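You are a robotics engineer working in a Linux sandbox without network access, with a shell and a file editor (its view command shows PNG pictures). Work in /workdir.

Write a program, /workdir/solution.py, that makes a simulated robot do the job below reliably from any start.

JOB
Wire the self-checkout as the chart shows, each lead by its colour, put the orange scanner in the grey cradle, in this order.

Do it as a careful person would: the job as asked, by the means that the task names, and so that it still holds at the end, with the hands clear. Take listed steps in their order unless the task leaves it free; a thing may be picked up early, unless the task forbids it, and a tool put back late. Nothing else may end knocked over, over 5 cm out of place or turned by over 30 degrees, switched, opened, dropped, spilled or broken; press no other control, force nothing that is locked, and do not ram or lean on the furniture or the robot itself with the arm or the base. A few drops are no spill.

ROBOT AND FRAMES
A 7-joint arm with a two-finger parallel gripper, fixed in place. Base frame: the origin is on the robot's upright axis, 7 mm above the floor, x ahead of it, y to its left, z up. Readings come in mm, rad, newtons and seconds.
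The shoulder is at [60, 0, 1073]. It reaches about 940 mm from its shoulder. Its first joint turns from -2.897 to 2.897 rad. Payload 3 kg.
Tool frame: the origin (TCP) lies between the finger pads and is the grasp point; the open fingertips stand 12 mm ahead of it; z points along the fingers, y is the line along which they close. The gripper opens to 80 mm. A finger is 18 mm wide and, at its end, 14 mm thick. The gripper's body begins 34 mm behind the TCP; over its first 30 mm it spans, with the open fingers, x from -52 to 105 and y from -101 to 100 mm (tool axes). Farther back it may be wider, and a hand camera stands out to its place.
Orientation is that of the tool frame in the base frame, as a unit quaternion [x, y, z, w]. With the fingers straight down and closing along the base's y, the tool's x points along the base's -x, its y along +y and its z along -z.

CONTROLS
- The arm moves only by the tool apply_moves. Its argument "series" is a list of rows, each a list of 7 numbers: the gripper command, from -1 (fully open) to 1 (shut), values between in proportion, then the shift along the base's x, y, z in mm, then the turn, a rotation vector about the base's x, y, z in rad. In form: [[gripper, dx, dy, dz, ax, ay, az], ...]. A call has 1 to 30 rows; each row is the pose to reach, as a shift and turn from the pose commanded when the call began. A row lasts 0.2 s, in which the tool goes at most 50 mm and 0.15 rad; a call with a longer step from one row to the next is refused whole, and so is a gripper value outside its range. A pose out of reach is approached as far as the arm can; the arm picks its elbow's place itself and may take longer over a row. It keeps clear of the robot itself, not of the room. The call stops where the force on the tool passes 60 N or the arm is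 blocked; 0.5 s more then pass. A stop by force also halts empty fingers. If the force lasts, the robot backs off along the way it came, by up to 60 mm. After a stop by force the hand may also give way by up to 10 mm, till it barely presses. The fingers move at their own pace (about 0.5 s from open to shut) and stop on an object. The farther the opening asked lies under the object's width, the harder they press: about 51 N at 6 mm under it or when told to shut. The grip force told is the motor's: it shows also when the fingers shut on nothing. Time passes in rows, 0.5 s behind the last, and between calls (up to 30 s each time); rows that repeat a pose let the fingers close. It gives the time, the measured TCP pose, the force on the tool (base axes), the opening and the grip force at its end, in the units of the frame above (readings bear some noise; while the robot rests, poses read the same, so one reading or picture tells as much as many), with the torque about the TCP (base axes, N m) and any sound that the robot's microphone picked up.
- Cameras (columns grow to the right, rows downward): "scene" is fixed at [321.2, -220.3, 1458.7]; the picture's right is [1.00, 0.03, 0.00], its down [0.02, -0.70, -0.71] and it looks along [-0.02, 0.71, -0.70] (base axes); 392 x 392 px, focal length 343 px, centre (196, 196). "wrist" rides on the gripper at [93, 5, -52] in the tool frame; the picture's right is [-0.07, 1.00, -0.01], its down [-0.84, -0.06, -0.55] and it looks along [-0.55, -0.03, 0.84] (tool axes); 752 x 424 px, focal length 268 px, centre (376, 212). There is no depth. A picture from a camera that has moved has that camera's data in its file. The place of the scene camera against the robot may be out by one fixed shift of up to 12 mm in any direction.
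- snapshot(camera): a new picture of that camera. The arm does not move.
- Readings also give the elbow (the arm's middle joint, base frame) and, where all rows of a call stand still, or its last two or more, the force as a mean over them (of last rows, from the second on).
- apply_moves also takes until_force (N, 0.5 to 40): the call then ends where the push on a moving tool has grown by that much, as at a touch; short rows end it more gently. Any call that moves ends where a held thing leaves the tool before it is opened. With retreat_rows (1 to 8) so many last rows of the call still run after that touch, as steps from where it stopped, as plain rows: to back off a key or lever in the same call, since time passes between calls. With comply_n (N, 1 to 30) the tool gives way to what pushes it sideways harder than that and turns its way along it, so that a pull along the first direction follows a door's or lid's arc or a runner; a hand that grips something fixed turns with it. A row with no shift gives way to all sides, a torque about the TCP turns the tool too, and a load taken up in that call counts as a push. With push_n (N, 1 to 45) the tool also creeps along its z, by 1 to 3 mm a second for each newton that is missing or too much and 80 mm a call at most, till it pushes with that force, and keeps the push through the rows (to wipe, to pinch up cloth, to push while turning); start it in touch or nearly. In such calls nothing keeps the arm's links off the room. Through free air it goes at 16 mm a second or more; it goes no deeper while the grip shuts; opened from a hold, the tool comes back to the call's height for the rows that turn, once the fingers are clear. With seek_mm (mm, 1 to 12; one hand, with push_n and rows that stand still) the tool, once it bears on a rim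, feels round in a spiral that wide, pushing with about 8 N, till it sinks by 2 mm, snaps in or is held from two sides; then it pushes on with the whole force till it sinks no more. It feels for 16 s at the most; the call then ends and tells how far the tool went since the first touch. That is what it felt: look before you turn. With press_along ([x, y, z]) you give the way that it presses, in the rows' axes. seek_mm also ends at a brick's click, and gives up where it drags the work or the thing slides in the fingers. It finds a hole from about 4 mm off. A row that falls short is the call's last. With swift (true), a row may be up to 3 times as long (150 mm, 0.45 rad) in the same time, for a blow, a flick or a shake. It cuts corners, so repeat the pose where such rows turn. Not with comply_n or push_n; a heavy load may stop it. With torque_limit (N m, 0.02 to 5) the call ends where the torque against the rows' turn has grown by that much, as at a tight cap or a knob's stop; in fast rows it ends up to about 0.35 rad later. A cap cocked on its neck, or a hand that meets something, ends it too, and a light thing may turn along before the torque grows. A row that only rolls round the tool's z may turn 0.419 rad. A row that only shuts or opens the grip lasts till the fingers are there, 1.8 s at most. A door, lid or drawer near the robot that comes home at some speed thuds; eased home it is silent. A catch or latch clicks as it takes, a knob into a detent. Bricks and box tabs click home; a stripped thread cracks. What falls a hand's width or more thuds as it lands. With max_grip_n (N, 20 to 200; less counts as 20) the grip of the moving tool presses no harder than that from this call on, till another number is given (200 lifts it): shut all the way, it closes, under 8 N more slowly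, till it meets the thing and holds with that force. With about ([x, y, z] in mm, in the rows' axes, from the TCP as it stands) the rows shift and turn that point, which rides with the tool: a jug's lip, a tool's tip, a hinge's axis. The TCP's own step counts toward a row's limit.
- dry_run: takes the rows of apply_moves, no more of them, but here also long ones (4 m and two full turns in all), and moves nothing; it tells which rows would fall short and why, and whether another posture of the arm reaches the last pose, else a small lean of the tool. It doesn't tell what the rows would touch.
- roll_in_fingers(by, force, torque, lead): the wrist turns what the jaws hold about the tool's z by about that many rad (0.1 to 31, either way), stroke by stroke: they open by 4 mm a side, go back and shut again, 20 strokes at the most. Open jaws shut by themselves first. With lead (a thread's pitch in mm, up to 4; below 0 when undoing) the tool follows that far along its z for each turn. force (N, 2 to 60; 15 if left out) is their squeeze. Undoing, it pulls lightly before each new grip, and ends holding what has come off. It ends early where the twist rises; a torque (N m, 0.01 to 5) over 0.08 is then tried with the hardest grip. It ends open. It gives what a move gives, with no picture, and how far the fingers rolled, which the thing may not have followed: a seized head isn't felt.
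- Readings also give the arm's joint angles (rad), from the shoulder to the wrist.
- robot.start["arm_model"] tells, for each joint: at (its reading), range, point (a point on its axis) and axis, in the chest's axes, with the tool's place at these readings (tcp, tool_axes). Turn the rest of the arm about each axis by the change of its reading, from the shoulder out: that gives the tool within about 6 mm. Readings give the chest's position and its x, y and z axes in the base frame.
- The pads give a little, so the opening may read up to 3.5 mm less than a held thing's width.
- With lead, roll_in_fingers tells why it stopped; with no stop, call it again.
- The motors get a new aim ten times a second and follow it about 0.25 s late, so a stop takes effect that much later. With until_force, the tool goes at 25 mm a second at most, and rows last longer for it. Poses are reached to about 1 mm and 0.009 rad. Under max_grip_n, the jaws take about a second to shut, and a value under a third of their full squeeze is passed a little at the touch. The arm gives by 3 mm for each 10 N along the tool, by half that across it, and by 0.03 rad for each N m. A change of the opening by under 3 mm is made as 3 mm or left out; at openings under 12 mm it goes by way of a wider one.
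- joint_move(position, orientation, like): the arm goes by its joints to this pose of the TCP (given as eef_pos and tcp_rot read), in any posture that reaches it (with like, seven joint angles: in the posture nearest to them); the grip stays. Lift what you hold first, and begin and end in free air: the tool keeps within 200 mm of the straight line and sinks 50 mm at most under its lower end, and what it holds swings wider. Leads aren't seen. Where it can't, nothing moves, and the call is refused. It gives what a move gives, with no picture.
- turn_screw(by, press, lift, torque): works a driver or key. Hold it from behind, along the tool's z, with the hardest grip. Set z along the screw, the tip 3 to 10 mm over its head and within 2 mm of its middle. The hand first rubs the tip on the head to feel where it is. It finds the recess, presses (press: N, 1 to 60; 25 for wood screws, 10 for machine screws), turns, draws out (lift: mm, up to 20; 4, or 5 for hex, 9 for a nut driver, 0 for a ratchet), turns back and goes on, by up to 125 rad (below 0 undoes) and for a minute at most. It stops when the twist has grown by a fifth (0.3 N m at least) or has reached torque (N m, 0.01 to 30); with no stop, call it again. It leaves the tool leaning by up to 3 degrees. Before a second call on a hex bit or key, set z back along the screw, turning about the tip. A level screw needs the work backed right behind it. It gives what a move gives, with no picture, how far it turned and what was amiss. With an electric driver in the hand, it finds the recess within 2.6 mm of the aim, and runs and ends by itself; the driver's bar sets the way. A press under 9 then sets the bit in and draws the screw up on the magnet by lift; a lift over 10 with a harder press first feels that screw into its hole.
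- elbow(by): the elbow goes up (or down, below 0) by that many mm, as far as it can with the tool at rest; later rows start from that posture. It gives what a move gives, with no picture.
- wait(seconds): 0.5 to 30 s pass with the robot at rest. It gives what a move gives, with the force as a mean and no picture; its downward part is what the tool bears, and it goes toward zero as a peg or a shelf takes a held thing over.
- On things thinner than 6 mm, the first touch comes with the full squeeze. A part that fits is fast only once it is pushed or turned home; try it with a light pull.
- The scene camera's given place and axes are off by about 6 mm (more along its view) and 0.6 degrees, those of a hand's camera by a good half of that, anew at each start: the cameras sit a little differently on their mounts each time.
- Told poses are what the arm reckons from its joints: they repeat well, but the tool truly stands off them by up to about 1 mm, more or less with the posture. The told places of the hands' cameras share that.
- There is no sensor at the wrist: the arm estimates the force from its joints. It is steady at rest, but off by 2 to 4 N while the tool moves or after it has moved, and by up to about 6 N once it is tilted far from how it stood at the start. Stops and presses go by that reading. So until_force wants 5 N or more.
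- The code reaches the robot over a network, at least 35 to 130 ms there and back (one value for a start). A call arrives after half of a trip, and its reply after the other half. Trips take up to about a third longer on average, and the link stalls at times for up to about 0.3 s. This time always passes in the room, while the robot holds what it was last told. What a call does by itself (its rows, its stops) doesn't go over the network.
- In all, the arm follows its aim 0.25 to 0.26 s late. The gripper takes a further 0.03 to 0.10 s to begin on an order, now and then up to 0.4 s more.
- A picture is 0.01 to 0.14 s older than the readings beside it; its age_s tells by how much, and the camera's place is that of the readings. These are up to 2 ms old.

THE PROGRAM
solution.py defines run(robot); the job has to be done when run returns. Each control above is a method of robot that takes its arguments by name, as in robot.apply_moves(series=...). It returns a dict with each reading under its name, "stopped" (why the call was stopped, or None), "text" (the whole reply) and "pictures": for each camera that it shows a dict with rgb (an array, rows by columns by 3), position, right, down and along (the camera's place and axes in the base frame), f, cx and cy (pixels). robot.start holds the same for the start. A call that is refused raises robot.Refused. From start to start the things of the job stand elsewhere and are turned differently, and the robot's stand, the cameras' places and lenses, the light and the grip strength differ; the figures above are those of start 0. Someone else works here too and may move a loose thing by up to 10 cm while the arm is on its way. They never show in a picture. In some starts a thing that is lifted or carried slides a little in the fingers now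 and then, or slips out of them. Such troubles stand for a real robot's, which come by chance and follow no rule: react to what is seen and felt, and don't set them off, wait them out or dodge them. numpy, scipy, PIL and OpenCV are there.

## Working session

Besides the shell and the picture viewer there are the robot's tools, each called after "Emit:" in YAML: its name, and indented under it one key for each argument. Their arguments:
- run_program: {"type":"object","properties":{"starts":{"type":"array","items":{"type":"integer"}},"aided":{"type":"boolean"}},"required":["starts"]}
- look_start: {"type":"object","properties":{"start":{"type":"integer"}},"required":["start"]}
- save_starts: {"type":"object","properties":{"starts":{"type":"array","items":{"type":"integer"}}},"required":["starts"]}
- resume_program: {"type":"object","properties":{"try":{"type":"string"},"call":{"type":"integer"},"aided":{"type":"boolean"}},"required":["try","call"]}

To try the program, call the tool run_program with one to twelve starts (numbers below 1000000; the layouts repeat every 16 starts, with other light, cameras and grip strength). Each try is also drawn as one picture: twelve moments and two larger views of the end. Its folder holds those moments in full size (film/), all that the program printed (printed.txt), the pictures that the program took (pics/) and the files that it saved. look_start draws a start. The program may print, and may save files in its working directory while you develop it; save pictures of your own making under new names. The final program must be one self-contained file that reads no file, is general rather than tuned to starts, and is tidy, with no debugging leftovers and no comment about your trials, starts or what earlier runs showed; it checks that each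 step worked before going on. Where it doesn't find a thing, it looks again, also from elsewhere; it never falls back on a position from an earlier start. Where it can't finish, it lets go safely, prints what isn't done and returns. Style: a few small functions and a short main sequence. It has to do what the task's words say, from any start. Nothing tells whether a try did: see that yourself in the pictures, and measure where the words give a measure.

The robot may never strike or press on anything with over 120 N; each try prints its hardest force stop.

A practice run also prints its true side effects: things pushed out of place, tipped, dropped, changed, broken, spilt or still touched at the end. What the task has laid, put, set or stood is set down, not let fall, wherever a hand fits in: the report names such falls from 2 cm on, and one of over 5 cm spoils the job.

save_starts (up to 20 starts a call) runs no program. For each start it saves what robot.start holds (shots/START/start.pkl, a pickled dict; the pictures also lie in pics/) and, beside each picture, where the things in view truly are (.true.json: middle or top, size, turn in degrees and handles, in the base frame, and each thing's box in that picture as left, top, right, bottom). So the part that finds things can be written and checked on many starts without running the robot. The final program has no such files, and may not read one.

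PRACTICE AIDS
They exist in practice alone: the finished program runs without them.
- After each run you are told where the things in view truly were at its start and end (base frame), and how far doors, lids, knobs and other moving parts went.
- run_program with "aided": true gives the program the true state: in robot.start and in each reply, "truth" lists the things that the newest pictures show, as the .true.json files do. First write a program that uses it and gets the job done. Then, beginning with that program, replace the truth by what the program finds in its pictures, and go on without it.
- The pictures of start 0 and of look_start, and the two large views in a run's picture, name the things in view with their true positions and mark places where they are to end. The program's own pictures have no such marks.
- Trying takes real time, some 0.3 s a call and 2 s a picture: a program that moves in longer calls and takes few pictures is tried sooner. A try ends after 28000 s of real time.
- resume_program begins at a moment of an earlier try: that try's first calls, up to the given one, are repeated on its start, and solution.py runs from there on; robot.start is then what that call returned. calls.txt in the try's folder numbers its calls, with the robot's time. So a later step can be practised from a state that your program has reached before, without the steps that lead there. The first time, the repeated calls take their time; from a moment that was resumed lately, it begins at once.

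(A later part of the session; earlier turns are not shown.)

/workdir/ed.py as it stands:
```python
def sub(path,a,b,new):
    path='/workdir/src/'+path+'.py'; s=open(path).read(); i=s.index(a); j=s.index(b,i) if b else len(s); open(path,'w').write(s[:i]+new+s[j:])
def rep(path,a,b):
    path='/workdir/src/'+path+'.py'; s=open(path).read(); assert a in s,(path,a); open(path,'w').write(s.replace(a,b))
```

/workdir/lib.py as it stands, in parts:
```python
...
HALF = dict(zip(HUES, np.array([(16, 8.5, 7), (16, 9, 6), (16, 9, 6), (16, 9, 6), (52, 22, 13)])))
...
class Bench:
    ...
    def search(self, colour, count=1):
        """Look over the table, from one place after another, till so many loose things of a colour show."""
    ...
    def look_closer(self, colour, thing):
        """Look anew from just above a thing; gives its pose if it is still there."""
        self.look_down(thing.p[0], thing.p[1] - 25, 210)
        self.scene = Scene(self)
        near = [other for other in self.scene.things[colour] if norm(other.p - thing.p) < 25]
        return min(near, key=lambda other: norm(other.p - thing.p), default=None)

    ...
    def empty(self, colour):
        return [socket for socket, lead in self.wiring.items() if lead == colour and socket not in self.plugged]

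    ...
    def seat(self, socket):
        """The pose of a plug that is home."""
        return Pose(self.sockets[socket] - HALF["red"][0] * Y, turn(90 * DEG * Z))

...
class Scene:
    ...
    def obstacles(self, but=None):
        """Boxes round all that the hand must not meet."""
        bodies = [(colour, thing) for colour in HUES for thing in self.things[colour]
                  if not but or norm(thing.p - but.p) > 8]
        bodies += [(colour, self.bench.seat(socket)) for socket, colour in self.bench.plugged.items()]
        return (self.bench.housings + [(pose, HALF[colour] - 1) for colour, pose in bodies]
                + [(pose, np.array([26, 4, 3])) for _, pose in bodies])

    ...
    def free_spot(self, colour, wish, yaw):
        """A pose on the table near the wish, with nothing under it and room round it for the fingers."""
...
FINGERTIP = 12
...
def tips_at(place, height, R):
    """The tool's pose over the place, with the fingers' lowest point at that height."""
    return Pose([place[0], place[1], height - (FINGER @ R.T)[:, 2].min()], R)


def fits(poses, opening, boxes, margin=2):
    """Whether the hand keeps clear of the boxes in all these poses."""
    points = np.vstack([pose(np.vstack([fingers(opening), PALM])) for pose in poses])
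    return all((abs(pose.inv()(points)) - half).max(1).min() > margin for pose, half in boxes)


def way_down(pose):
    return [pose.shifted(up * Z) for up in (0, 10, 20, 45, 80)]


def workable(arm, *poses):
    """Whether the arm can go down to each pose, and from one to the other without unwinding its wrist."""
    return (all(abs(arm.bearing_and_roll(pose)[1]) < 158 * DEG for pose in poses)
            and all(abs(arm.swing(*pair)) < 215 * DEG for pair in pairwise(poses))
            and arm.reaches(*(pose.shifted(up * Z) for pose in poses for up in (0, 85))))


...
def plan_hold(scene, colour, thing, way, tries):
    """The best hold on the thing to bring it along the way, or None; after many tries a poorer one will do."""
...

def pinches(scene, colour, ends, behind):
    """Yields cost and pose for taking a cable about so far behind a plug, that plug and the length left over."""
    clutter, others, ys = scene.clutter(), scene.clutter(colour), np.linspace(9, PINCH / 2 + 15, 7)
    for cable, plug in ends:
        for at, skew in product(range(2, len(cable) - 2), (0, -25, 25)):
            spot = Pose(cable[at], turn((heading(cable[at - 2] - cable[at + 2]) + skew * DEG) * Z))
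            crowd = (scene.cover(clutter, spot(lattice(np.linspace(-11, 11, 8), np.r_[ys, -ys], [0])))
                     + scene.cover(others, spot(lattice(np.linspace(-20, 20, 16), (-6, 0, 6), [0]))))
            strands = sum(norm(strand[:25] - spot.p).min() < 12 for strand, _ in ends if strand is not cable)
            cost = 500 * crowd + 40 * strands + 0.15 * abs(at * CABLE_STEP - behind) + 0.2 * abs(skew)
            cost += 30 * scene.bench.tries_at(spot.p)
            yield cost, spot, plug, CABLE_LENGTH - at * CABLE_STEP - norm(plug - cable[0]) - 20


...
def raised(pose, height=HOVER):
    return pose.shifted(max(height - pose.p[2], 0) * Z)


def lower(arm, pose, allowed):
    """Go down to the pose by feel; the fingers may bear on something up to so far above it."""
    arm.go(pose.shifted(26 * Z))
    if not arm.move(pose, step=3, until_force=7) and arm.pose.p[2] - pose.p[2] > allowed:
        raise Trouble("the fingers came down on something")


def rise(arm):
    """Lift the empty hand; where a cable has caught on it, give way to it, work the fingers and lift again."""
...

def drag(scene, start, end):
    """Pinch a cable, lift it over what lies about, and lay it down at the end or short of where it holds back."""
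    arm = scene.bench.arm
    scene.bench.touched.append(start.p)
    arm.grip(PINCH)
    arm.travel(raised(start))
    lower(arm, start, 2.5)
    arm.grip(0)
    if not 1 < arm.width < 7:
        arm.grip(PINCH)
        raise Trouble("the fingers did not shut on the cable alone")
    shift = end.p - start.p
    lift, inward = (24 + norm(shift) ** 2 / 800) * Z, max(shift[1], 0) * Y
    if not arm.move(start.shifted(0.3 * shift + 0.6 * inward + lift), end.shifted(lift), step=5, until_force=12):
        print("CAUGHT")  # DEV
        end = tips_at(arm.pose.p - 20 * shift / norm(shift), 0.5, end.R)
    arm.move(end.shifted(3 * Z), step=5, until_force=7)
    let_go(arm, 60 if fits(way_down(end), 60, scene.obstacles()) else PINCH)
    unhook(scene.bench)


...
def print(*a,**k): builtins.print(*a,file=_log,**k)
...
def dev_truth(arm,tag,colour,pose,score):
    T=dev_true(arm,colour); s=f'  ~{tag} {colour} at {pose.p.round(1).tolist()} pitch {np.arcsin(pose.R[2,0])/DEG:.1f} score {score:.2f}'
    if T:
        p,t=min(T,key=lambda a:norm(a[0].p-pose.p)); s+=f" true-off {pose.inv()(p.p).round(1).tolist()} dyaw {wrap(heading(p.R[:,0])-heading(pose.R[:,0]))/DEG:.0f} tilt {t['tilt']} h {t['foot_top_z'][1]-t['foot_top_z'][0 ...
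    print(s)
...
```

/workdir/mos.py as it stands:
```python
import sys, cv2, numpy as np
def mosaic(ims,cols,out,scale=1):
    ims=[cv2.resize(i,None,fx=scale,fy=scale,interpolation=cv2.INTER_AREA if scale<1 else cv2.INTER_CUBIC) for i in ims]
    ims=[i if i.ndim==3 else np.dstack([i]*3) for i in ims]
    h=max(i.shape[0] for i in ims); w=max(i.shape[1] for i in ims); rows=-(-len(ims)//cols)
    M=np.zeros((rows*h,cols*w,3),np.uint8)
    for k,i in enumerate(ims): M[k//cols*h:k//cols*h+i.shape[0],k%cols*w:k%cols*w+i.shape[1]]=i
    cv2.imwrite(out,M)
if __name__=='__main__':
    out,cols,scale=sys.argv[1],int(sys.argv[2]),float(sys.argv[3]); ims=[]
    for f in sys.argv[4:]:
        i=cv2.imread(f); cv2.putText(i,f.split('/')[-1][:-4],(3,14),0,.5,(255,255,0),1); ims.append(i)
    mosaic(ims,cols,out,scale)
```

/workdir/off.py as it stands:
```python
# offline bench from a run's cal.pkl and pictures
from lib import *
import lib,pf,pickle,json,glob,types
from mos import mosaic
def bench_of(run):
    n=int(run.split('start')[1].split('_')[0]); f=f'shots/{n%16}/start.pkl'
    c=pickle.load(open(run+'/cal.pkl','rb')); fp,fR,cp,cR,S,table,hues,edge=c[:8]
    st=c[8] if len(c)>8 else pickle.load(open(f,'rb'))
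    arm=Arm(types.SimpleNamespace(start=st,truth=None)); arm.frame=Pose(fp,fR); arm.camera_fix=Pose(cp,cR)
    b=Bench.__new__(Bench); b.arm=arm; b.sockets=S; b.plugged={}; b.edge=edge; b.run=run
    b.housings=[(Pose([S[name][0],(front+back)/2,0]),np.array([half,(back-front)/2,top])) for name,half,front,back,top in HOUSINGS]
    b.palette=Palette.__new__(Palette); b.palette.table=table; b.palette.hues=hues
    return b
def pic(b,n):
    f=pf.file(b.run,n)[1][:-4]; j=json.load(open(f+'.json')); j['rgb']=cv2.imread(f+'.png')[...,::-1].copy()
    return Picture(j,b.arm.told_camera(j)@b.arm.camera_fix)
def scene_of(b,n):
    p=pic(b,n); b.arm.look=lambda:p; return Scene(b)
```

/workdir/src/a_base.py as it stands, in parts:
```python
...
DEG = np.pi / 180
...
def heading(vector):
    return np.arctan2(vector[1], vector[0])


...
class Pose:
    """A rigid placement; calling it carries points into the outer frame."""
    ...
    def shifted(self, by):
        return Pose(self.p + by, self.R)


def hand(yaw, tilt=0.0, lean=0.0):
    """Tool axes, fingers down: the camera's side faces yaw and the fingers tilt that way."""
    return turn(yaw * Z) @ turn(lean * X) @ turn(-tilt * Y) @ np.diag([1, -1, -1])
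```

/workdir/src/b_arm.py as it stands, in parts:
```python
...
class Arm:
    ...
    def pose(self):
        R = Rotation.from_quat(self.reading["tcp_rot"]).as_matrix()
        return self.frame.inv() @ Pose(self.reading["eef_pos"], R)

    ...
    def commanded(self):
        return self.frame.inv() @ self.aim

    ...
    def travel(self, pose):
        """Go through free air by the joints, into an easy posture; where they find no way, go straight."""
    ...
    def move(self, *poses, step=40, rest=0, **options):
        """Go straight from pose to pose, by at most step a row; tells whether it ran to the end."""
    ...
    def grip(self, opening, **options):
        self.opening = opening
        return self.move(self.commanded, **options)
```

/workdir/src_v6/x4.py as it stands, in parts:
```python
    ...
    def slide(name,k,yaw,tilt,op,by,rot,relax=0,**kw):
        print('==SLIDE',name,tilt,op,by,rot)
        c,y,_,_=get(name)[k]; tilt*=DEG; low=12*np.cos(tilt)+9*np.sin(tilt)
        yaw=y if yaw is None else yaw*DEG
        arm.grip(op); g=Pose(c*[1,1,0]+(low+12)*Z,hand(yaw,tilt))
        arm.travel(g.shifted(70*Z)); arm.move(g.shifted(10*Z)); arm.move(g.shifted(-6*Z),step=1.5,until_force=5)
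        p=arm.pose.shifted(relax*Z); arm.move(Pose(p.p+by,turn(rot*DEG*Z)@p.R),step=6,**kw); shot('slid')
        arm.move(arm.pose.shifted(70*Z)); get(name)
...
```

```bash
cd /workdir && python3 - <<'E'
from ed import *
rep('f_plan','''def pinches(scene, colour, ends, behind):''','''def plan_slide(scene, colour, plug):
    """Where the shut fingers bear on a plug to slide it away from the devices, and where they leave it; or None."""
    bench, boxes = scene.bench, scene.obstacles(plug)
    shift = bench.overview.free_spot(colour, [plug(25 * X)[0], -165], heading(plug.R[:, 0])).p - plug.p
    for tilt, side in product((0, 15, 28), (1, -1)):
        edge = Pose(plug(HALF[colour] * Z), hand(side * 90 * DEG, side * tilt * DEG))
        start = edge @ Pose([9 * side * bool(tilt), 0, -FINGERTIP])
        path = [start.shifted(part * shift) for part in np.linspace(0, 1, 9)]
        if fits(way_down(start) + path, 0, boxes, 1) and workable(bench.arm, start, path[-1]):
            print("SLIDE", colour, plug.p, shift, "tilt", tilt, side)  # DEV
            return start, path[-1]
    return None


def pinches(scene, colour, ends, behind):''')
rep('g_act','''def drag(scene, start, end):''','''def slide(bench, start, end):
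    """Bear on a plug with the shut fingers and draw it along the table."""
    arm = bench.arm
    bench.touched.append(start.p)
    arm.grip(0)
    arm.travel(raised(start))
    lower(arm, start.shifted(-4 * Z), 11)
    arm.move(arm.commanded.shifted(end.p - start.p), step=5, until_force=15)
    rise(arm)


def drag(scene, start, end):''')
E
./mk; cat > rs <<'E'
#!/bin/bash
# rs run colour in
cat > resume.txt <<X
dict(run='$1',steps=[],code='''
c='$2'
pl=b.look_closer(c,b.search(c).things[c][0]); P=plan_slide(b.scene,c,pl)
P and slide(b,*P)
pl=b.look_closer(c,b.search(c).things[c][0]); dev_truth(arm,'after',c,pl,0)
plan_hold(b.scene,c,pl,[b.seat(b.empty(c)[0])],1)
''',**{'in':'$3'})
X
E
chmod +x rs; ./rs 086_start131 yellow 1
```

```text
(no output)
```

Emit:
resume_program:
  try: "086_start131"
  call: 104
  aided: true

```text
start 131: the program ran to its end; ended at 222 s after 17 calls; force stops 0; side effects: none; picture: runs/089_start131/film.png
truly, at the start (base frame, mm): red lead middle [575.0, 148.0, 747.0]; red plug middle [463.0, 203.0, 748.0], turned 82.0 degrees; red plug middle [471.0, 279.0, 748.0], turned 32.0 degrees; yellow lead middle [399.0, 634.0, 744.0]; yellow plug middle [370.0, 497.0, 748.0], turned 140.0 degrees; yellow plug middle [464.0, 496.0, 748.0], turned -173.0 degrees; green lead middle [226.0, 479.0, 744.0]; green plug middle [322.0, 368.0, 748.0], turned -114.0 degrees; green plug middle [357.0, 405.0, 748.0], turned -114.0 degrees; blue lead middle [665.0, 154.0, 746.0]; blue plug middle [584.0, 265.0, 749.0], turned -31.0 degrees; blue plug middle [640.0, 304.0, 749.0], turned 48.0 degrees; orange scanner middle [511.0, 361.0, 755.0], turned 128.0 degrees; grey cradle top [534.0, 649.0, 788.0], turned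 -51.0 degrees
truly, at the end (base frame, mm): red lead middle [575.0, 148.0, 747.0]; red plug middle [463.0, 203.0, 748.0], turned 82.0 degrees; red plug middle [471.0, 279.0, 748.0], turned 32.0 degrees; yellow lead middle [351.0, 590.0, 748.0]; yellow plug middle [470.0, 599.0, 772.0], turned -52.0 degrees; yellow plug middle [458.0, 489.0, 748.0], turned -158.0 degrees; green lead middle [129.0, 701.0, 744.0]; green plug middle [187.0, 556.0, 748.0], turned -130.0 degrees; green plug middle [242.0, 609.0, 748.0], turned -156.0 degrees; blue lead middle [665.0, 154.0, 746.0]; blue plug middle [584.0, 265.0, 749.0], turned -31.0 degrees; blue plug middle [640.0, 304.0, 749.0], turned 48.0 degrees; orange scanner middle [737.0, -79.0, 755.0], turned 39.0 degrees; grey cradle top [534.0, 649.0, 788.0], turned -51.0 degrees
RESULT 1 False
```

```bash
cd /workdir && cut -c1-200 runs/089_start131/log.txt | grep -v "~END"; ./rs 087_start151 blue 01238
```

```text
   #1 joint t=193.4 (1.9) p=[5.1, -147.1, 257.3] F=[0.0, -2.2, 2.0] r=[0.0, 0.0, 0.0] w=23.0/0.1 {} 0
   #2 snap wrist 
  scene b(133,-136,110/89) b(138,-66,-172/88) y(-122,-85,-16/88) r(50,-215,173/93) r(105,-269,-137/93)
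   #3 joint t=196.3 (2.4) p=[-115.3, -47.3, 137.5] F=[1.6, -0.5, 1.4] r=[0.0, -0.0, -0.1] w=23.0/0.1 {} 0
   #4 snap wrist 
  scene b(138,-67,-171/93) b(132,-136,108/82) y(-123,-85,-16/96)
SLIDE yellow [-122.96  -84.91    6.  ] [ 17.96 -86.09   0.  ] tilt 0 -1
   #5 apply t=197.7 (1.2) p=[-115.4, -47.2, 137.6] F=[1.6, -0.7, 1.4] r=[0.0, -0.0, -0.1] w=0.0/49.8 {} 1
   #6 joint t=199.2 (1.4) p=[-122.3, -84.9, 100.2] F=[0.4, 0.5, 1.5] r=[15.1, 0.1, 0.3] w=0.0/49.5 {} 0
   #7 apply t=200.2 (2.5) p=[-122.6, -85.2, 46.9] F=[0.5, -1.1, 2.1] r=[0.0, 0.1, 0.2] w=0.0/48.9 {} 2
   #8 apply t=202.9 (3.4) p=[-122.7, -84.6, 24.0] F=[0.2, -0.0, 1.1] r=[0.1, 0.1, 0.3] w=0.0/49.8 {'until_force': 7} 9 stopped in row 9: the force on the tool changed by as much as was asked; the comm
   #9 apply t=207.1 (6.4) p=[-104.9, -170.8, 23.6] F=[-1.1, -1.0, 0.1] r=[0.1, 0.1, 0.3] w=0.0/48.9 {'until_force': 15} 18
   #10 apply t=213.5 (5.7) p=[-104.4, -171.2, 169.7] F=[-0.4, 0.7, 0.9] r=[0.0, 0.1, 0.3] w=0.0/49.8 {'until_force': 10} 8
   #11 joint t=215.8 (1.9) p=[5.4, -146.7, 257.1] F=[-0.0, 0.1, 0.7] r=[-14.9, -0.1, -0.0] w=0.0/49.6 {} 0
   #12 snap wrist 
  scene b(133,-136,111/89) b(138,-66,-171/87) y(-120,-94,-15/89) r(50,-215,173/93) r(105,-269,-136/93)
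   #13 joint t=218.6 (2.3) p=[-113.0, -46.4, 137.6] F=[-0.2, 0.2, 0.5] r=[0.0, 0.0, 0.1] w=0.0/50.4 {} 0
   #14 snap wrist 
  scene b(138,-67,-171/94) b(132,-136,108/88) y(-121,-93,-15/96)
  ~after yellow at [-120.6, -93.4, 6.0] pitch 0.0 score 0.00 true-off [-0.7, -0.9, -0.3] dyaw -1 tilt 90 h 12
   #15 joint t=220.9 (2.0) p=[6.7, -146.9, 258.4] F=[0.4, -0.6, 0.3] r=[0.2, 0.1, -0.0] w=0.0/49.3 {} 0
   OFF [ 0.95 -0.01  1.19] [ 0.18  0.08 -0.02]
   #16 apply t=222.4 (1.2) p=[5.6, -146.2, 257.2] F=[0.3, -0.4, 1.6] r=[0.0, 0.0, 0.1] w=0.0/49.4 {} 1
   #17 snap wrist 
  scene b(133,-136,111/89) b(138,-67,-170/87) y(-120,-94,-16/89) r(50,-215,173/93) r(104,-269,-136/93)
RESULT 1 False 222.4
```

Emit:
resume_program:
  try: "087_start151"
  call: 225
  aided: true

```text
start 151: the program ran to its end; ended at 474 s after 16 calls; force stops 0; side effects: none; picture: runs/090_start151/film.png
truly, at the start (base frame, mm): red lead middle [531.0, 265.0, 736.0]; red plug middle [379.0, 273.0, 739.0], turned 77.0 degrees; red plug middle [391.0, 326.0, 739.0], turned 77.0 degrees; yellow lead middle [321.0, 468.0, 736.0]; yellow plug middle [437.0, 404.0, 739.0], turned -105.0 degrees; yellow plug middle [477.0, 419.0, 739.0], turned -110.0 degrees; green lead middle [161.0, 600.0, 736.0]; green plug middle [280.0, 482.0, 739.0], turned -159.0 degrees; green plug middle [283.0, 581.0, 739.0], turned -138.0 degrees; blue lead middle [614.0, 246.0, 737.0]; blue plug middle [476.0, 369.0, 740.0], turned 47.0 degrees; blue plug middle [603.0, 373.0, 740.0], turned 43.0 degrees; orange scanner middle [326.0, 627.0, 746.0], turned 30.0 degrees; grey cradle top [406.0, 705.0, 779.0], turned -46.0 degrees
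truly, at the end (base frame, mm): red lead middle [293.0, 599.0, 750.0]; red plug middle [429.0, 562.0, 762.0], turned -46.0 degrees; red plug middle [246.0, 754.0, 763.0], turned -46.0 degrees; yellow lead middle [304.0, 509.0, 744.0]; yellow plug middle [347.0, 649.0, 763.0], turned -46.0 degrees; yellow plug middle [457.0, 533.0, 763.0], turned -47.0 degrees; green lead middle [34.0, 747.0, 736.0]; green plug middle [145.0, 632.0, 739.0], turned -132.0 degrees; green plug middle [148.0, 667.0, 739.0], turned -143.0 degrees; blue lead middle [619.0, 241.0, 736.0]; blue plug middle [486.0, 362.0, 740.0], turned 45.0 degrees; blue plug middle [603.0, 373.0, 740.0], turned 43.0 degrees; orange scanner middle [675.0, 0.0, 746.0], turned 44.0 degrees; grey cradle top [406.0, 705.0, 779.0], turned -46.0 degrees
RESULT 5 False
```

```bash
cd /workdir && cut -c1-200 runs/090_start151/log.txt | grep -v -E "~END|snap w|joint"
```

```text
  scene b(105,-109,-176/86) b(177,-21,179/82) g(-351,-146,-10/85) g(-328,-172,5/83)
  scene b(106,-109,-175/95) b(177,-22,179/90)
SLIDE blue [ 105.69 -109.28    7.  ] [-30.69 -59.72   0.  ] tilt 0 1
   #5 apply t=445.8 (1.7) p=[101.8, -63.4, 140.5] F=[0.9, -0.7, 0.0] r=[0.0, 0.1, -0.1] w=0.0/17.1 {} 1
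   #7 apply t=451.8 (0.9) p=[105.7, -109.6, 48.5] F=[1.8, -0.6, -0.5] r=[0.2, -0.2, 0.1] w=0.0/16.0 {} 2
   #8 apply t=454.4 (3.4) p=[105.4, -108.9, 25.9] F=[1.0, 0.9, -0.3] r=[0.2, -0.1, 0.1] w=0.0/16.1 {'until_force': 7} 9 stopped in row 9: the force on the tool changed by as much as was asked; the com
   #9 apply t=457.8 (5.7) p=[74.8, -169.3, 25.5] F=[0.9, -0.7, 0.0] r=[0.2, -0.1, 0.1] w=0.0/16.0 {'until_force': 15} 14
   #10 apply t=464.1 (5.5) p=[75.1, -169.7, 169.5] F=[0.8, -0.5, 0.8] r=[0.2, -0.2, 0.1] w=0.0/16.5 {'until_force': 10} 8
  scene b(104,-113,-179/85) b(177,-21,178/82) g(-351,-147,-8/85) g(-328,-173,3/84)
  scene b(105,-114,-180/94) b(178,-22,179/89)
  ~after blue at [104.8, -113.8, 7.0] pitch 0.0 score 0.00 true-off [-0.9, 1.5, -0.7] dyaw 1 tilt 90 h 14
HOLD blue 0 -3 1.2 29.0 0 [] side -1 tilt 10
  scene b(104,-113,-179/86) b(178,-21,177/81) g(-351,-146,-8/84) g(-328,-172,3/84)
RESULT 5 False 473.9
```

```bash
cd /workdir && python3 - <<'E'
from ed import *
rep('g_act','''    arm.move(arm.commanded.shifted(end.p - start.p), step=5, until_force=15)
    rise(arm)''','''    arm.move(arm.pose.shifted(-3 * Z), step=1)
    arm.move(arm.commanded.shifted(end.p - start.p), step=5, until_force=15)
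    arm.move(arm.pose.shifted(6 * Z), step=3)
    rise(arm)''')
E
sed -i 's/b.search(c).things\[c\]\[0\]/max(b.search(c).things[c],key=lambda t:t.p[1])/' rs; ./mk; ./rs 086_start131 yellow 1
```

```text
(no output)
```

Emit:
resume_program:
  try: "086_start131"
  call: 104
  aided: true

```text
start 131: the program ran to its end; ended at 221 s after 18 calls; force stops 1, the hardest at 65 N; side effects: none; picture: runs/091_start131/film.png
truly, at the start (base frame, mm): red lead middle [575.0, 148.0, 747.0]; red plug middle [463.0, 203.0, 748.0], turned 82.0 degrees; red plug middle [471.0, 279.0, 748.0], turned 32.0 degrees; yellow lead middle [399.0, 634.0, 744.0]; yellow plug middle [370.0, 497.0, 748.0], turned 140.0 degrees; yellow plug middle [464.0, 496.0, 748.0], turned -173.0 degrees; green lead middle [226.0, 479.0, 744.0]; green plug middle [322.0, 368.0, 748.0], turned -114.0 degrees; green plug middle [357.0, 405.0, 748.0], turned -114.0 degrees; blue lead middle [665.0, 154.0, 746.0]; blue plug middle [584.0, 265.0, 749.0], turned -31.0 degrees; blue plug middle [640.0, 304.0, 749.0], turned 48.0 degrees; orange scanner middle [511.0, 361.0, 755.0], turned 128.0 degrees; grey cradle top [534.0, 649.0, 788.0], turned -51.0 degrees
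truly, at the end (base frame, mm): red lead middle [575.0, 148.0, 747.0]; red plug middle [463.0, 203.0, 748.0], turned 82.0 degrees; red plug middle [471.0, 279.0, 748.0], turned 32.0 degrees; yellow lead middle [347.0, 582.0, 748.0]; yellow plug middle [470.0, 599.0, 772.0], turned -52.0 degrees; yellow plug middle [432.0, 458.0, 748.0], turned -165.0 degrees; green lead middle [129.0, 701.0, 744.0]; green plug middle [187.0, 556.0, 748.0], turned -130.0 degrees; green plug middle [242.0, 609.0, 748.0], turned -156.0 degrees; blue lead middle [665.0, 154.0, 746.0]; blue plug middle [584.0, 265.0, 749.0], turned -31.0 degrees; blue plug middle [640.0, 304.0, 749.0], turned 48.0 degrees; orange scanner middle [737.0, -79.0, 755.0], turned 39.0 degrees; grey cradle top [534.0, 649.0, 788.0], turned -51.0 degrees
RESULT 1 False
```

```bash
cd /workdir && cut -c1-160 $(ls -d runs/* | tail -1)/log.txt | grep -v -E "~END|snap w|joint|scene"
```

```text
SLIDE yellow [-122.9   -84.87    6.  ] [ 17.9  -86.13   0.  ] tilt 0 -1
   #5 apply t=197.1 (1.1) p=[-116.8, -46.6, 137.0] F=[-0.2, -0.6, 1.3] r=[0.0, -0.0, -0.1] w=0.0/49.3 {} 1
   #7 apply t=199.6 (2.8) p=[-123.3, -84.7, 45.6] F=[0.7, -0.1, 1.9] r=[-0.1, -0.1, 0.2] w=0.0/49.5 {} 2
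   #8 apply t=202.2 (3.1) p=[-123.8, -84.1, 24.2] F=[0.5, -1.0, -0.6] r=[-0.1, -0.1, 0.2] w=0.0/49.3 {'until_force': 7} 9 stopped in row 9: the force on the too
   #9 apply t=203.5 (3.4) p=[-123.9, -83.7, 23.9] F=[2.3, -3.1, 7.1] r=[0.0, 0.0, 0.0] w=0.0/50.0 {} 4
   #10 apply t=207.1 (9.1) p=[-111.3, -148.4, 23.9] F=[-0.1, -1.9, 2.2] r=[0.3, 0.1, 0.1] w=0.2/0.1 {'until_force': 15} 18 stops so far: 1, the hardest at 65 N 
   #11 apply t=208.2 (1.6) p=[-111.0, -147.8, 29.8] F=[0.8, 1.0, 0.4] r=[0.0, 0.0, -0.0] w=0.0/0.0 {} 3 stops so far: 1, the hardest at 65 N
   #12 apply t=214.4 (4.9) p=[-111.0, -147.8, 170.5] F=[-0.6, -0.0, 1.5] r=[-0.0, 0.0, -0.1] w=0.0/0.1 {'until_force': 10} 8 stops so far: 1, the hardest at 65 
  ~after yellow at [-113.3, -133.8, 6.0] pitch 0.0 score 0.00 true-off [-0.2, -0.1, -0.3] dyaw -1 tilt 90 h 12
HOLD yellow 0 -3 1.2 30.0 0 [] side 1 tilt 10
RESULT 1 False 221.2
```

```bash
cd /workdir && python3 - <<'E'
from ed import *
sub('g_act','def slide(bench, start, end):','def drag(scene, start, end):','')
sub('f_plan','def plan_slide(scene, colour, plug):','def pinches(scene, colour, ends, behind):','''def plan_nudge(scene, colour, plug):
    """Where the shut fingers begin and end a push that brings a plug sideways away from the devices; or None."""
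    bench, boxes = scene.bench, scene.obstacles()
    shift = (bench.overview.free_spot(colour, [plug.p[0], -160], heading(plug.R[:, 0])).p - plug.p) * Y
    for tilt, behind, side in product((0, 15), range(18, 36, 2), (1, -1)):
        start = tips_at(plug(-8 * X) + behind * Y, 2, hand(side * 90 * DEG, side * tilt * DEG))
        if fits(way_down(start), 0, boxes, 3) and workable(bench.arm, start, start.shifted(shift)):
            print("NUDGE", colour, plug.p, shift, "tilt", tilt, side, behind)  # DEV
            return start, start.shifted(shift)
    return None


''')
E
grep -n "^def drag\|^def pinches\|^def slide\|^def plan_nudge" src/*.py; sed -i 's/plan_slide/plan_nudge/; s/ slide(b/ shove(b/' rs; ./mk; ./rs 086_start131 yellow 1
cat > ll <<'E'
#!/bin/bash
cut -c1-${1:-150} $(ls -d runs/* | tail -1)/log.txt | grep -v -E "~END|snap w|joint|scene|OFF|\{\} [0-9]+$|RESULT"
E
chmod +x ll
```

```text
src/f_plan.py:109:def plan_nudge(scene, colour, plug):
src/f_plan.py:121:def pinches(scene, colour, ends, behind):
src/g_act.py:61:def drag(scene, start, end):
```

Emit:
resume_program:
  try: "086_start131"
  call: 104
  aided: true

```text
start 131: the program ran to its end; ended at 221 s after 17 calls; force stops 0; side effects: none; picture: runs/092_start131/film.png
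truly, at the start (base frame, mm): red lead middle [575.0, 148.0, 747.0]; red plug middle [463.0, 203.0, 748.0], turned 82.0 degrees; red plug middle [471.0, 279.0, 748.0], turned 32.0 degrees; yellow lead middle [399.0, 634.0, 744.0]; yellow plug middle [370.0, 497.0, 748.0], turned 140.0 degrees; yellow plug middle [464.0, 496.0, 748.0], turned -173.0 degrees; green lead middle [226.0, 479.0, 744.0]; green plug middle [322.0, 368.0, 748.0], turned -114.0 degrees; green plug middle [357.0, 405.0, 748.0], turned -114.0 degrees; blue lead middle [665.0, 154.0, 746.0]; blue plug middle [584.0, 265.0, 749.0], turned -31.0 degrees; blue plug middle [640.0, 304.0, 749.0], turned 48.0 degrees; orange scanner middle [511.0, 361.0, 755.0], turned 128.0 degrees; grey cradle top [534.0, 649.0, 788.0], turned -51.0 degrees
truly, at the end (base frame, mm): red lead middle [575.0, 148.0, 747.0]; red plug middle [463.0, 203.0, 748.0], turned 82.0 degrees; red plug middle [471.0, 279.0, 748.0], turned 32.0 degrees; yellow lead middle [343.0, 578.0, 748.0]; yellow plug middle [470.0, 599.0, 772.0], turned -52.0 degrees; yellow plug middle [415.0, 445.0, 748.0], turned -166.0 degrees; green lead middle [129.0, 701.0, 744.0]; green plug middle [187.0, 556.0, 748.0], turned -130.0 degrees; green plug middle [242.0, 609.0, 748.0], turned -156.0 degrees; blue lead middle [665.0, 154.0, 746.0]; blue plug middle [584.0, 265.0, 749.0], turned -31.0 degrees; blue plug middle [640.0, 304.0, 749.0], turned 48.0 degrees; orange scanner middle [737.0, -79.0, 755.0], turned 39.0 degrees; grey cradle top [534.0, 649.0, 788.0], turned -51.0 degrees
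RESULT 1 False
```

```bash
cd /workdir && ./ll; ./rs 087_start154 yellow 1
```

```text
NUDGE yellow [-122.75  -84.95    6.  ] [  0.   -71.05   0.  ] tilt 0 -1 22
   #8 apply t=203.2 (1.9) p=[-130.2, -60.5, 13.7] F=[-0.2, 0.1, 0.8] r=[-0.1, 0.1, 0.3] w=0.0/49.2 {'until_force': 7} 9
   #9 apply t=206.7 (10.4) p=[-130.6, -131.6, 13.7] F=[0.4, 0.5, -0.3] r=[0.1, 0.2, 0.3] w=0.0/49.4 {'until_force': 12} 15
   #11 apply t=214.3 (5.1) p=[-130.1, -124.1, 169.9] F=[-0.7, -0.4, 1.8] r=[-0.1, -0.1, -0.1] w=0.0/49.8 {'until_force': 10} 8
  ~after yellow at [-113.6, -154.7, 6.0] pitch 0.0 score 0.00 true-off [-0.2, -0.6, -0.3] dyaw -1 tilt 90 h 12
HOLD yellow 0 -3 1.2 30.0 0 [] side 1 tilt 10
```

Emit:
resume_program:
  try: "087_start154"
  call: 89
  aided: true

```text
start 154: the program ran to its end; ended at 209 s after 17 calls; force stops 0; side effects: none; picture: runs/093_start154/film.png
truly, at the start (base frame, mm): red lead middle [477.0, 299.0, 745.0]; red plug middle [342.0, 372.0, 748.0], turned 60.0 degrees; red plug middle [367.0, 388.0, 748.0], turned 76.0 degrees; yellow lead middle [194.0, 740.0, 745.0]; yellow plug middle [261.0, 625.0, 748.0], turned -118.0 degrees; yellow plug middle [315.0, 628.0, 748.0], turned -147.0 degrees; green lead middle [19.0, 611.0, 744.0]; green plug middle [166.0, 527.0, 748.0], turned -115.0 degrees; green plug middle [153.0, 595.0, 748.0], turned -117.0 degrees; blue lead middle [597.0, 340.0, 745.0]; blue plug middle [520.0, 437.0, 749.0], turned 33.0 degrees; blue plug middle [524.0, 495.0, 749.0], turned 54.0 degrees; orange scanner middle [370.0, 525.0, 755.0], turned 148.0 degrees; grey cradle top [350.0, 782.0, 788.0], turned -44.0 degrees
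truly, at the end (base frame, mm): red lead middle [477.0, 299.0, 745.0]; red plug middle [342.0, 372.0, 748.0], turned 60.0 degrees; red plug middle [367.0, 388.0, 748.0], turned 76.0 degrees; yellow lead middle [185.0, 712.0, 745.0]; yellow plug middle [212.0, 579.0, 748.0], turned -150.0 degrees; yellow plug middle [239.0, 560.0, 748.0], turned -168.0 degrees; green lead middle [-29.0, 786.0, 745.0]; green plug middle [60.0, 644.0, 748.0], turned -145.0 degrees; green plug middle [89.0, 712.0, 748.0], turned -133.0 degrees; blue lead middle [597.0, 340.0, 745.0]; blue plug middle [520.0, 437.0, 749.0], turned 33.0 degrees; blue plug middle [524.0, 495.0, 749.0], turned 54.0 degrees; orange scanner middle [649.0, 88.0, 755.0], turned -134.0 degrees; grey cradle top [350.0, 782.0, 788.0], turned -44.0 degrees
RESULT 1 False
```

```bash
cd /workdir && ./ll; ./rs 087_start149 blue 01238
```

```text
NUDGE yellow [-118.02  -69.43    6.  ] [  -0.   -101.57    0.  ] tilt 15 1 22
   #8 apply t=186.4 (1.9) p=[-126.0, -45.8, 15.9] F=[0.2, -3.0, 1.3] r=[0.0, -0.2, -0.2] w=0.0/19.0 {'until_force': 7} 9
   #9 apply t=191.2 (12.9) p=[-126.1, -147.3, 16.3] F=[0.3, -1.8, 0.1] r=[0.0, -0.2, -0.2] w=0.0/18.8 {'until_force': 12} 21
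   #11 apply t=198.9 (5.3) p=[-126.2, -139.6, 170.0] F=[0.4, -1.9, 0.4] r=[0.0, -0.0, 0.0] w=0.0/18.5 {'until_force': 10} 8
  ~after yellow at [-126.0, -171.5, 6.0] pitch 0.0 score 0.00 true-off [-0.1, -0.2, -0.8] dyaw -2 tilt 90 h 12
```

Emit:
resume_program:
  try: "087_start149"
  call: 251
  aided: true

```text
start 149: the program ran to its end; ended at 532 s after 17 calls; force stops 0; side effects: none; picture: runs/094_start149/film.png
truly, at the start (base frame, mm): red lead middle [569.0, 180.0, 742.0]; red plug middle [468.0, 289.0, 745.0], turned 21.0 degrees; red plug middle [495.0, 313.0, 745.0], turned 42.0 degrees; yellow lead middle [254.0, 651.0, 742.0]; yellow plug middle [348.0, 516.0, 745.0], turned -132.0 degrees; yellow plug middle [384.0, 586.0, 745.0], turned -126.0 degrees; green lead middle [225.0, 577.0, 742.0]; green plug middle [256.0, 428.0, 745.0], turned 179.0 degrees; green plug middle [319.0, 463.0, 745.0], turned -160.0 degrees; blue lead middle [613.0, 316.0, 742.0]; blue plug middle [485.0, 431.0, 746.0], turned 45.0 degrees; blue plug middle [542.0, 426.0, 746.0], turned 48.0 degrees; orange scanner middle [402.0, 344.0, 752.0], turned 148.0 degrees; grey cradle top [470.0, 699.0, 785.0], turned -45.0 degrees
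truly, at the end (base frame, mm): red lead middle [305.0, 558.0, 750.0]; red plug middle [310.0, 745.0, 769.0], turned -45.0 degrees; red plug middle [496.0, 556.0, 769.0], turned -45.0 degrees; yellow lead middle [369.0, 494.0, 752.0]; yellow plug middle [412.0, 642.0, 769.0], turned -45.0 degrees; yellow plug middle [524.0, 528.0, 770.0], turned -46.0 degrees; green lead middle [70.0, 705.0, 742.0]; green plug middle [139.0, 570.0, 745.0], turned -131.0 degrees; green plug middle [202.0, 618.0, 745.0], turned -142.0 degrees; blue lead middle [575.0, 294.0, 742.0]; blue plug middle [430.0, 377.0, 746.0], turned 55.0 degrees; blue plug middle [465.0, 369.0, 746.0], turned 52.0 degrees; orange scanner middle [748.0, -5.0, 752.0], turned -135.0 degrees; grey cradle top [470.0, 699.0, 785.0], turned -45.0 degrees
RESULT 5 False
```

```bash
cd /workdir && ./ll
```

```text
NUDGE blue [ 46.32 -74.43   7.  ] [ -0.   -96.57   0.  ] tilt 15 1 20
   #8 apply t=510.9 (1.9) p=[54.5, -54.5, 15.6] F=[-0.3, -0.6, -0.2] r=[-0.1, 0.1, -0.1] w=0.0/47.8 {'until_force': 7} 9
   #9 apply t=515.5 (13.7) p=[54.8, -151.5, 15.7] F=[-0.1, -0.9, -0.3] r=[0.1, 0.1, -0.1] w=0.0/47.2 {'until_force': 12} 20
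   #11 apply t=523.0 (5.2) p=[54.4, -143.6, 169.8] F=[0.0, -1.3, 0.5] r=[-0.1, -0.1, -0.0] w=0.0/47.4 {'until_force': 10} 8
  ~after blue at [32.8, -169.2, 7.0] pitch 0.0 score 0.00 true-off [-0.7, 0.7, -1.0] dyaw 1 tilt 90 h 14
HOLD blue 22 -8 4.7 29.0 0 [] side -1 tilt 0
```

```bash
cd /workdir && ls -t *.py | head -30 | tr '\n' ' '; grep -l "plan_drag" *.py | tr '\n' ' '; echo; f=$(grep -l "plan_drag" $(ls -t *.py) | grep -v -E "solution|lib" | head -1); echo $f; cat $f | head -60
```

```text
lib.py solution.py t30.py e4.py t24.py t23.py e3.py e2.py t22.py t21.py e1.py t20.py pv.py t19.py t18.py t15.py x5.py t17.py t16.py t14.py tv.py t13.py t11.py t12.py t7.py t10.py t9.py t8.py t6.py t5.py e1.py e3.py lib.py solution.py 
e3.py
from ed import *
sub('g_act','def lift_clear(','def held_now(','''def lift_clear(bench, colour, tool, x, side):
    """Lift a lead by the held plug, above x, till it hangs free of the others; lay it out from the middle to one side."""
    arm, start = bench.arm, bench.arm.pose
    tail = bench.overview.free_spot(colour, [-30 * side, -170], heading(side * X))
    top = (tail @ tool).shifted(25 * side * X + (CABLE_LENGTH + 45) * Z)
    over = next((p for p in np.linspace([x, *top.p[1:]], top.p, 6) if arm.reaches(Pose(p, top.R))), top.p)
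    swing = arm.swing(start, top)
    print("LIFT", over, tail.p, swing / DEG, np.array(arm.bearing_and_roll(top)) / DEG)  # DEV
    arm.go(*(Pose(start.p + part * (over - start.p), turn(part * swing * Z) @ start.R) for part in (0.5, 1)), step=20, until_force=12)
    arm.go(top, step=10, rest=6)
    arm.go(top.shifted(430 * side * X - (CABLE_LENGTH - 15) * Z), step=12)


''')
sub('e_bench','    def middle(','    def awkwardness(','''    def crossings(self, colour):
        """The places where a lead touches another that is not plugged in."""
        def near(lead):
            return ndimage.binary_dilation(ndimage.binary_opening(self.masks[lead] > 0.7, np.ones((2, 2))), iterations=2)

        others = sum(near(lead) for lead in LEADS if lead != colour and self.bench.empty(lead))
        return self.picture.on_level(np.argwhere(near(colour) * others)[:, ::-1], 0)

''')
sub('g_act','def tow(','def check_plugs(','''def fetch(bench, colour, plug):
    """Follow a lead from a plug, and tow its other end, which is out of sight, into the open."""
    bench.look_down(plug.p[0], -220, 310)
    scene = Scene(bench)
    drag(scene, *plan_drag(scene, colour, [lost_end(scene, colour, plug)]))


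def tow(bench, colour, plugs):
    """Take a lead by its cable and tow one of these plugs into the open; tells whether there was room for that."""
    bench.look_down(plugs[0].p[0], -220, 310)
    scene = Scene(bench)
    for flip in (0, np.pi):
        with suppress(NoRoom):
            ends = [(scene.trace(colour, plug @ Pose(R=turn(flip * Z))), plug.p) for plug in plugs]
            drag(scene, *plan_drag(scene, colour, ends))
            return True
    return False


def where_to_lift(bench, colour, plugs):
    """The x to lift a loose lead above, if it crosses another or lies far from its sockets; else None."""
    crossings, port = bench.overview.crossings(colour), min(bench.empty(colour), key=lambda name: abs(bench.sockets[name][0]))
    print("CROSS", colour, len(crossings), [round(abs(plug.p[0] - bench.sockets[port][0])) for plug in plugs])  # DEV
    if bench.filled(colour) or not plugs:
        return None
    if len(crossings) > 5:
        return np.median(crossings[:, 0])
    return plugs[0].p[0] if all((plug.p[0] - bench.sockets[port][0]) * np.sign(bench.sockets[port][0]) < -220 for plug in plugs) else None


def wire_step(bench, colour, tries):
    """Plug in one end of a lead or, where neither can be taken as it lies, bring one into the open."""
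    empty, close_ups = bench.empty(colour), {}
    plugs, seats = bench.scene.things[colour][:len(empty)], [bench.seat(socket) for socket in bench.filled(colour)]
    if len(plugs + seats) == 1 and (seats or tries % 2):
        return fetch(bench, colour, (plugs + seats)[0])
```

```bash
cd /workdir && cat tv.py
```

```text
# tv.py run_start first last [cols mm/px]: rectified overview pictures, labelled by call
from off import *
import re,sys
ims=[]; cols=int(sys.argv[1]); res=float(sys.argv[2])
for a in sys.argv[3:]:
    r,rng=(a+':0-9999').split(':')[:2]; k,s=r.split('_'); lo,hi=map(int,rng.split('-')); r=f'runs/{int(k):03d}_start{s}'
    b=bench_of(r); n=0; high=False; acted=True
    for l in open(r+'/log.txt'):
        m=re.match(r' +#(\d+)',l); n=int(m[1]) if m else n
        m=re.search(r'joint.*p=\[(.*?)\]',l)
        if m: p=eval(m[1]); high=p[2]>230 and abs(p[0])<30
        if re.match('HOLD|DRAG|SHOVE',l): acted=True
        if re.search('came down on|no longer where|cable alone',l): acted=False
        if l.startswith('  scene') and high and acted and lo<=n<=hi:
            acted=False; p=pic(b,n); i=p.sample(p.rgb,plane_grid(0,X,Y,np.arange(-500,500,res),np.arange(25,-335,-res)))[...,::-1].copy()
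            cv2.putText(i,f'{s}:{n}',(3,i.shape[0]-5),0,.5,(255,255,255),2); ims.append(i)
print(len(ims)); mosaic(ims[:48],cols,'v/a.png',1)
```

```bash
cd /workdir && cat off.py
```

```text
# offline bench from a run's cal.pkl and pictures
from lib import *
import lib,pf,pickle,json,glob,types
from mos import mosaic
def bench_of(run):
    n=int(run.split('start')[1].split('_')[0]); f=f'shots/{n%16}/start.pkl'
    c=pickle.load(open(run+'/cal.pkl','rb')); fp,fR,cp,cR,S,table,hues,edge=c[:8]
    st=c[8] if len(c)>8 else pickle.load(open(f,'rb'))
    arm=Arm(types.SimpleNamespace(start=st,truth=None)); arm.frame=Pose(fp,fR); arm.camera_fix=Pose(cp,cR)
    b=Bench.__new__(Bench); b.arm=arm; b.sockets=S; b.plugged={}; b.edge=edge; b.run=run
    b.housings=[(Pose([S[name][0],(front+back)/2,0]),np.array([half,(back-front)/2,top])) for name,half,front,back,top in HOUSINGS]
    b.palette=Palette.__new__(Palette); b.palette.table=table; b.palette.hues=hues
    return b
def pic(b,n):
    f=pf.file(b.run,n)[1][:-4]; j=json.load(open(f+'.json')); j['rgb']=cv2.imread(f+'.png')[...,::-1].copy()
    return Picture(j,b.arm.told_camera(j)@b.arm.camera_fix)
def scene_of(b,n):
    p=pic(b,n); b.arm.look=lambda:p; return Scene(b)
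```

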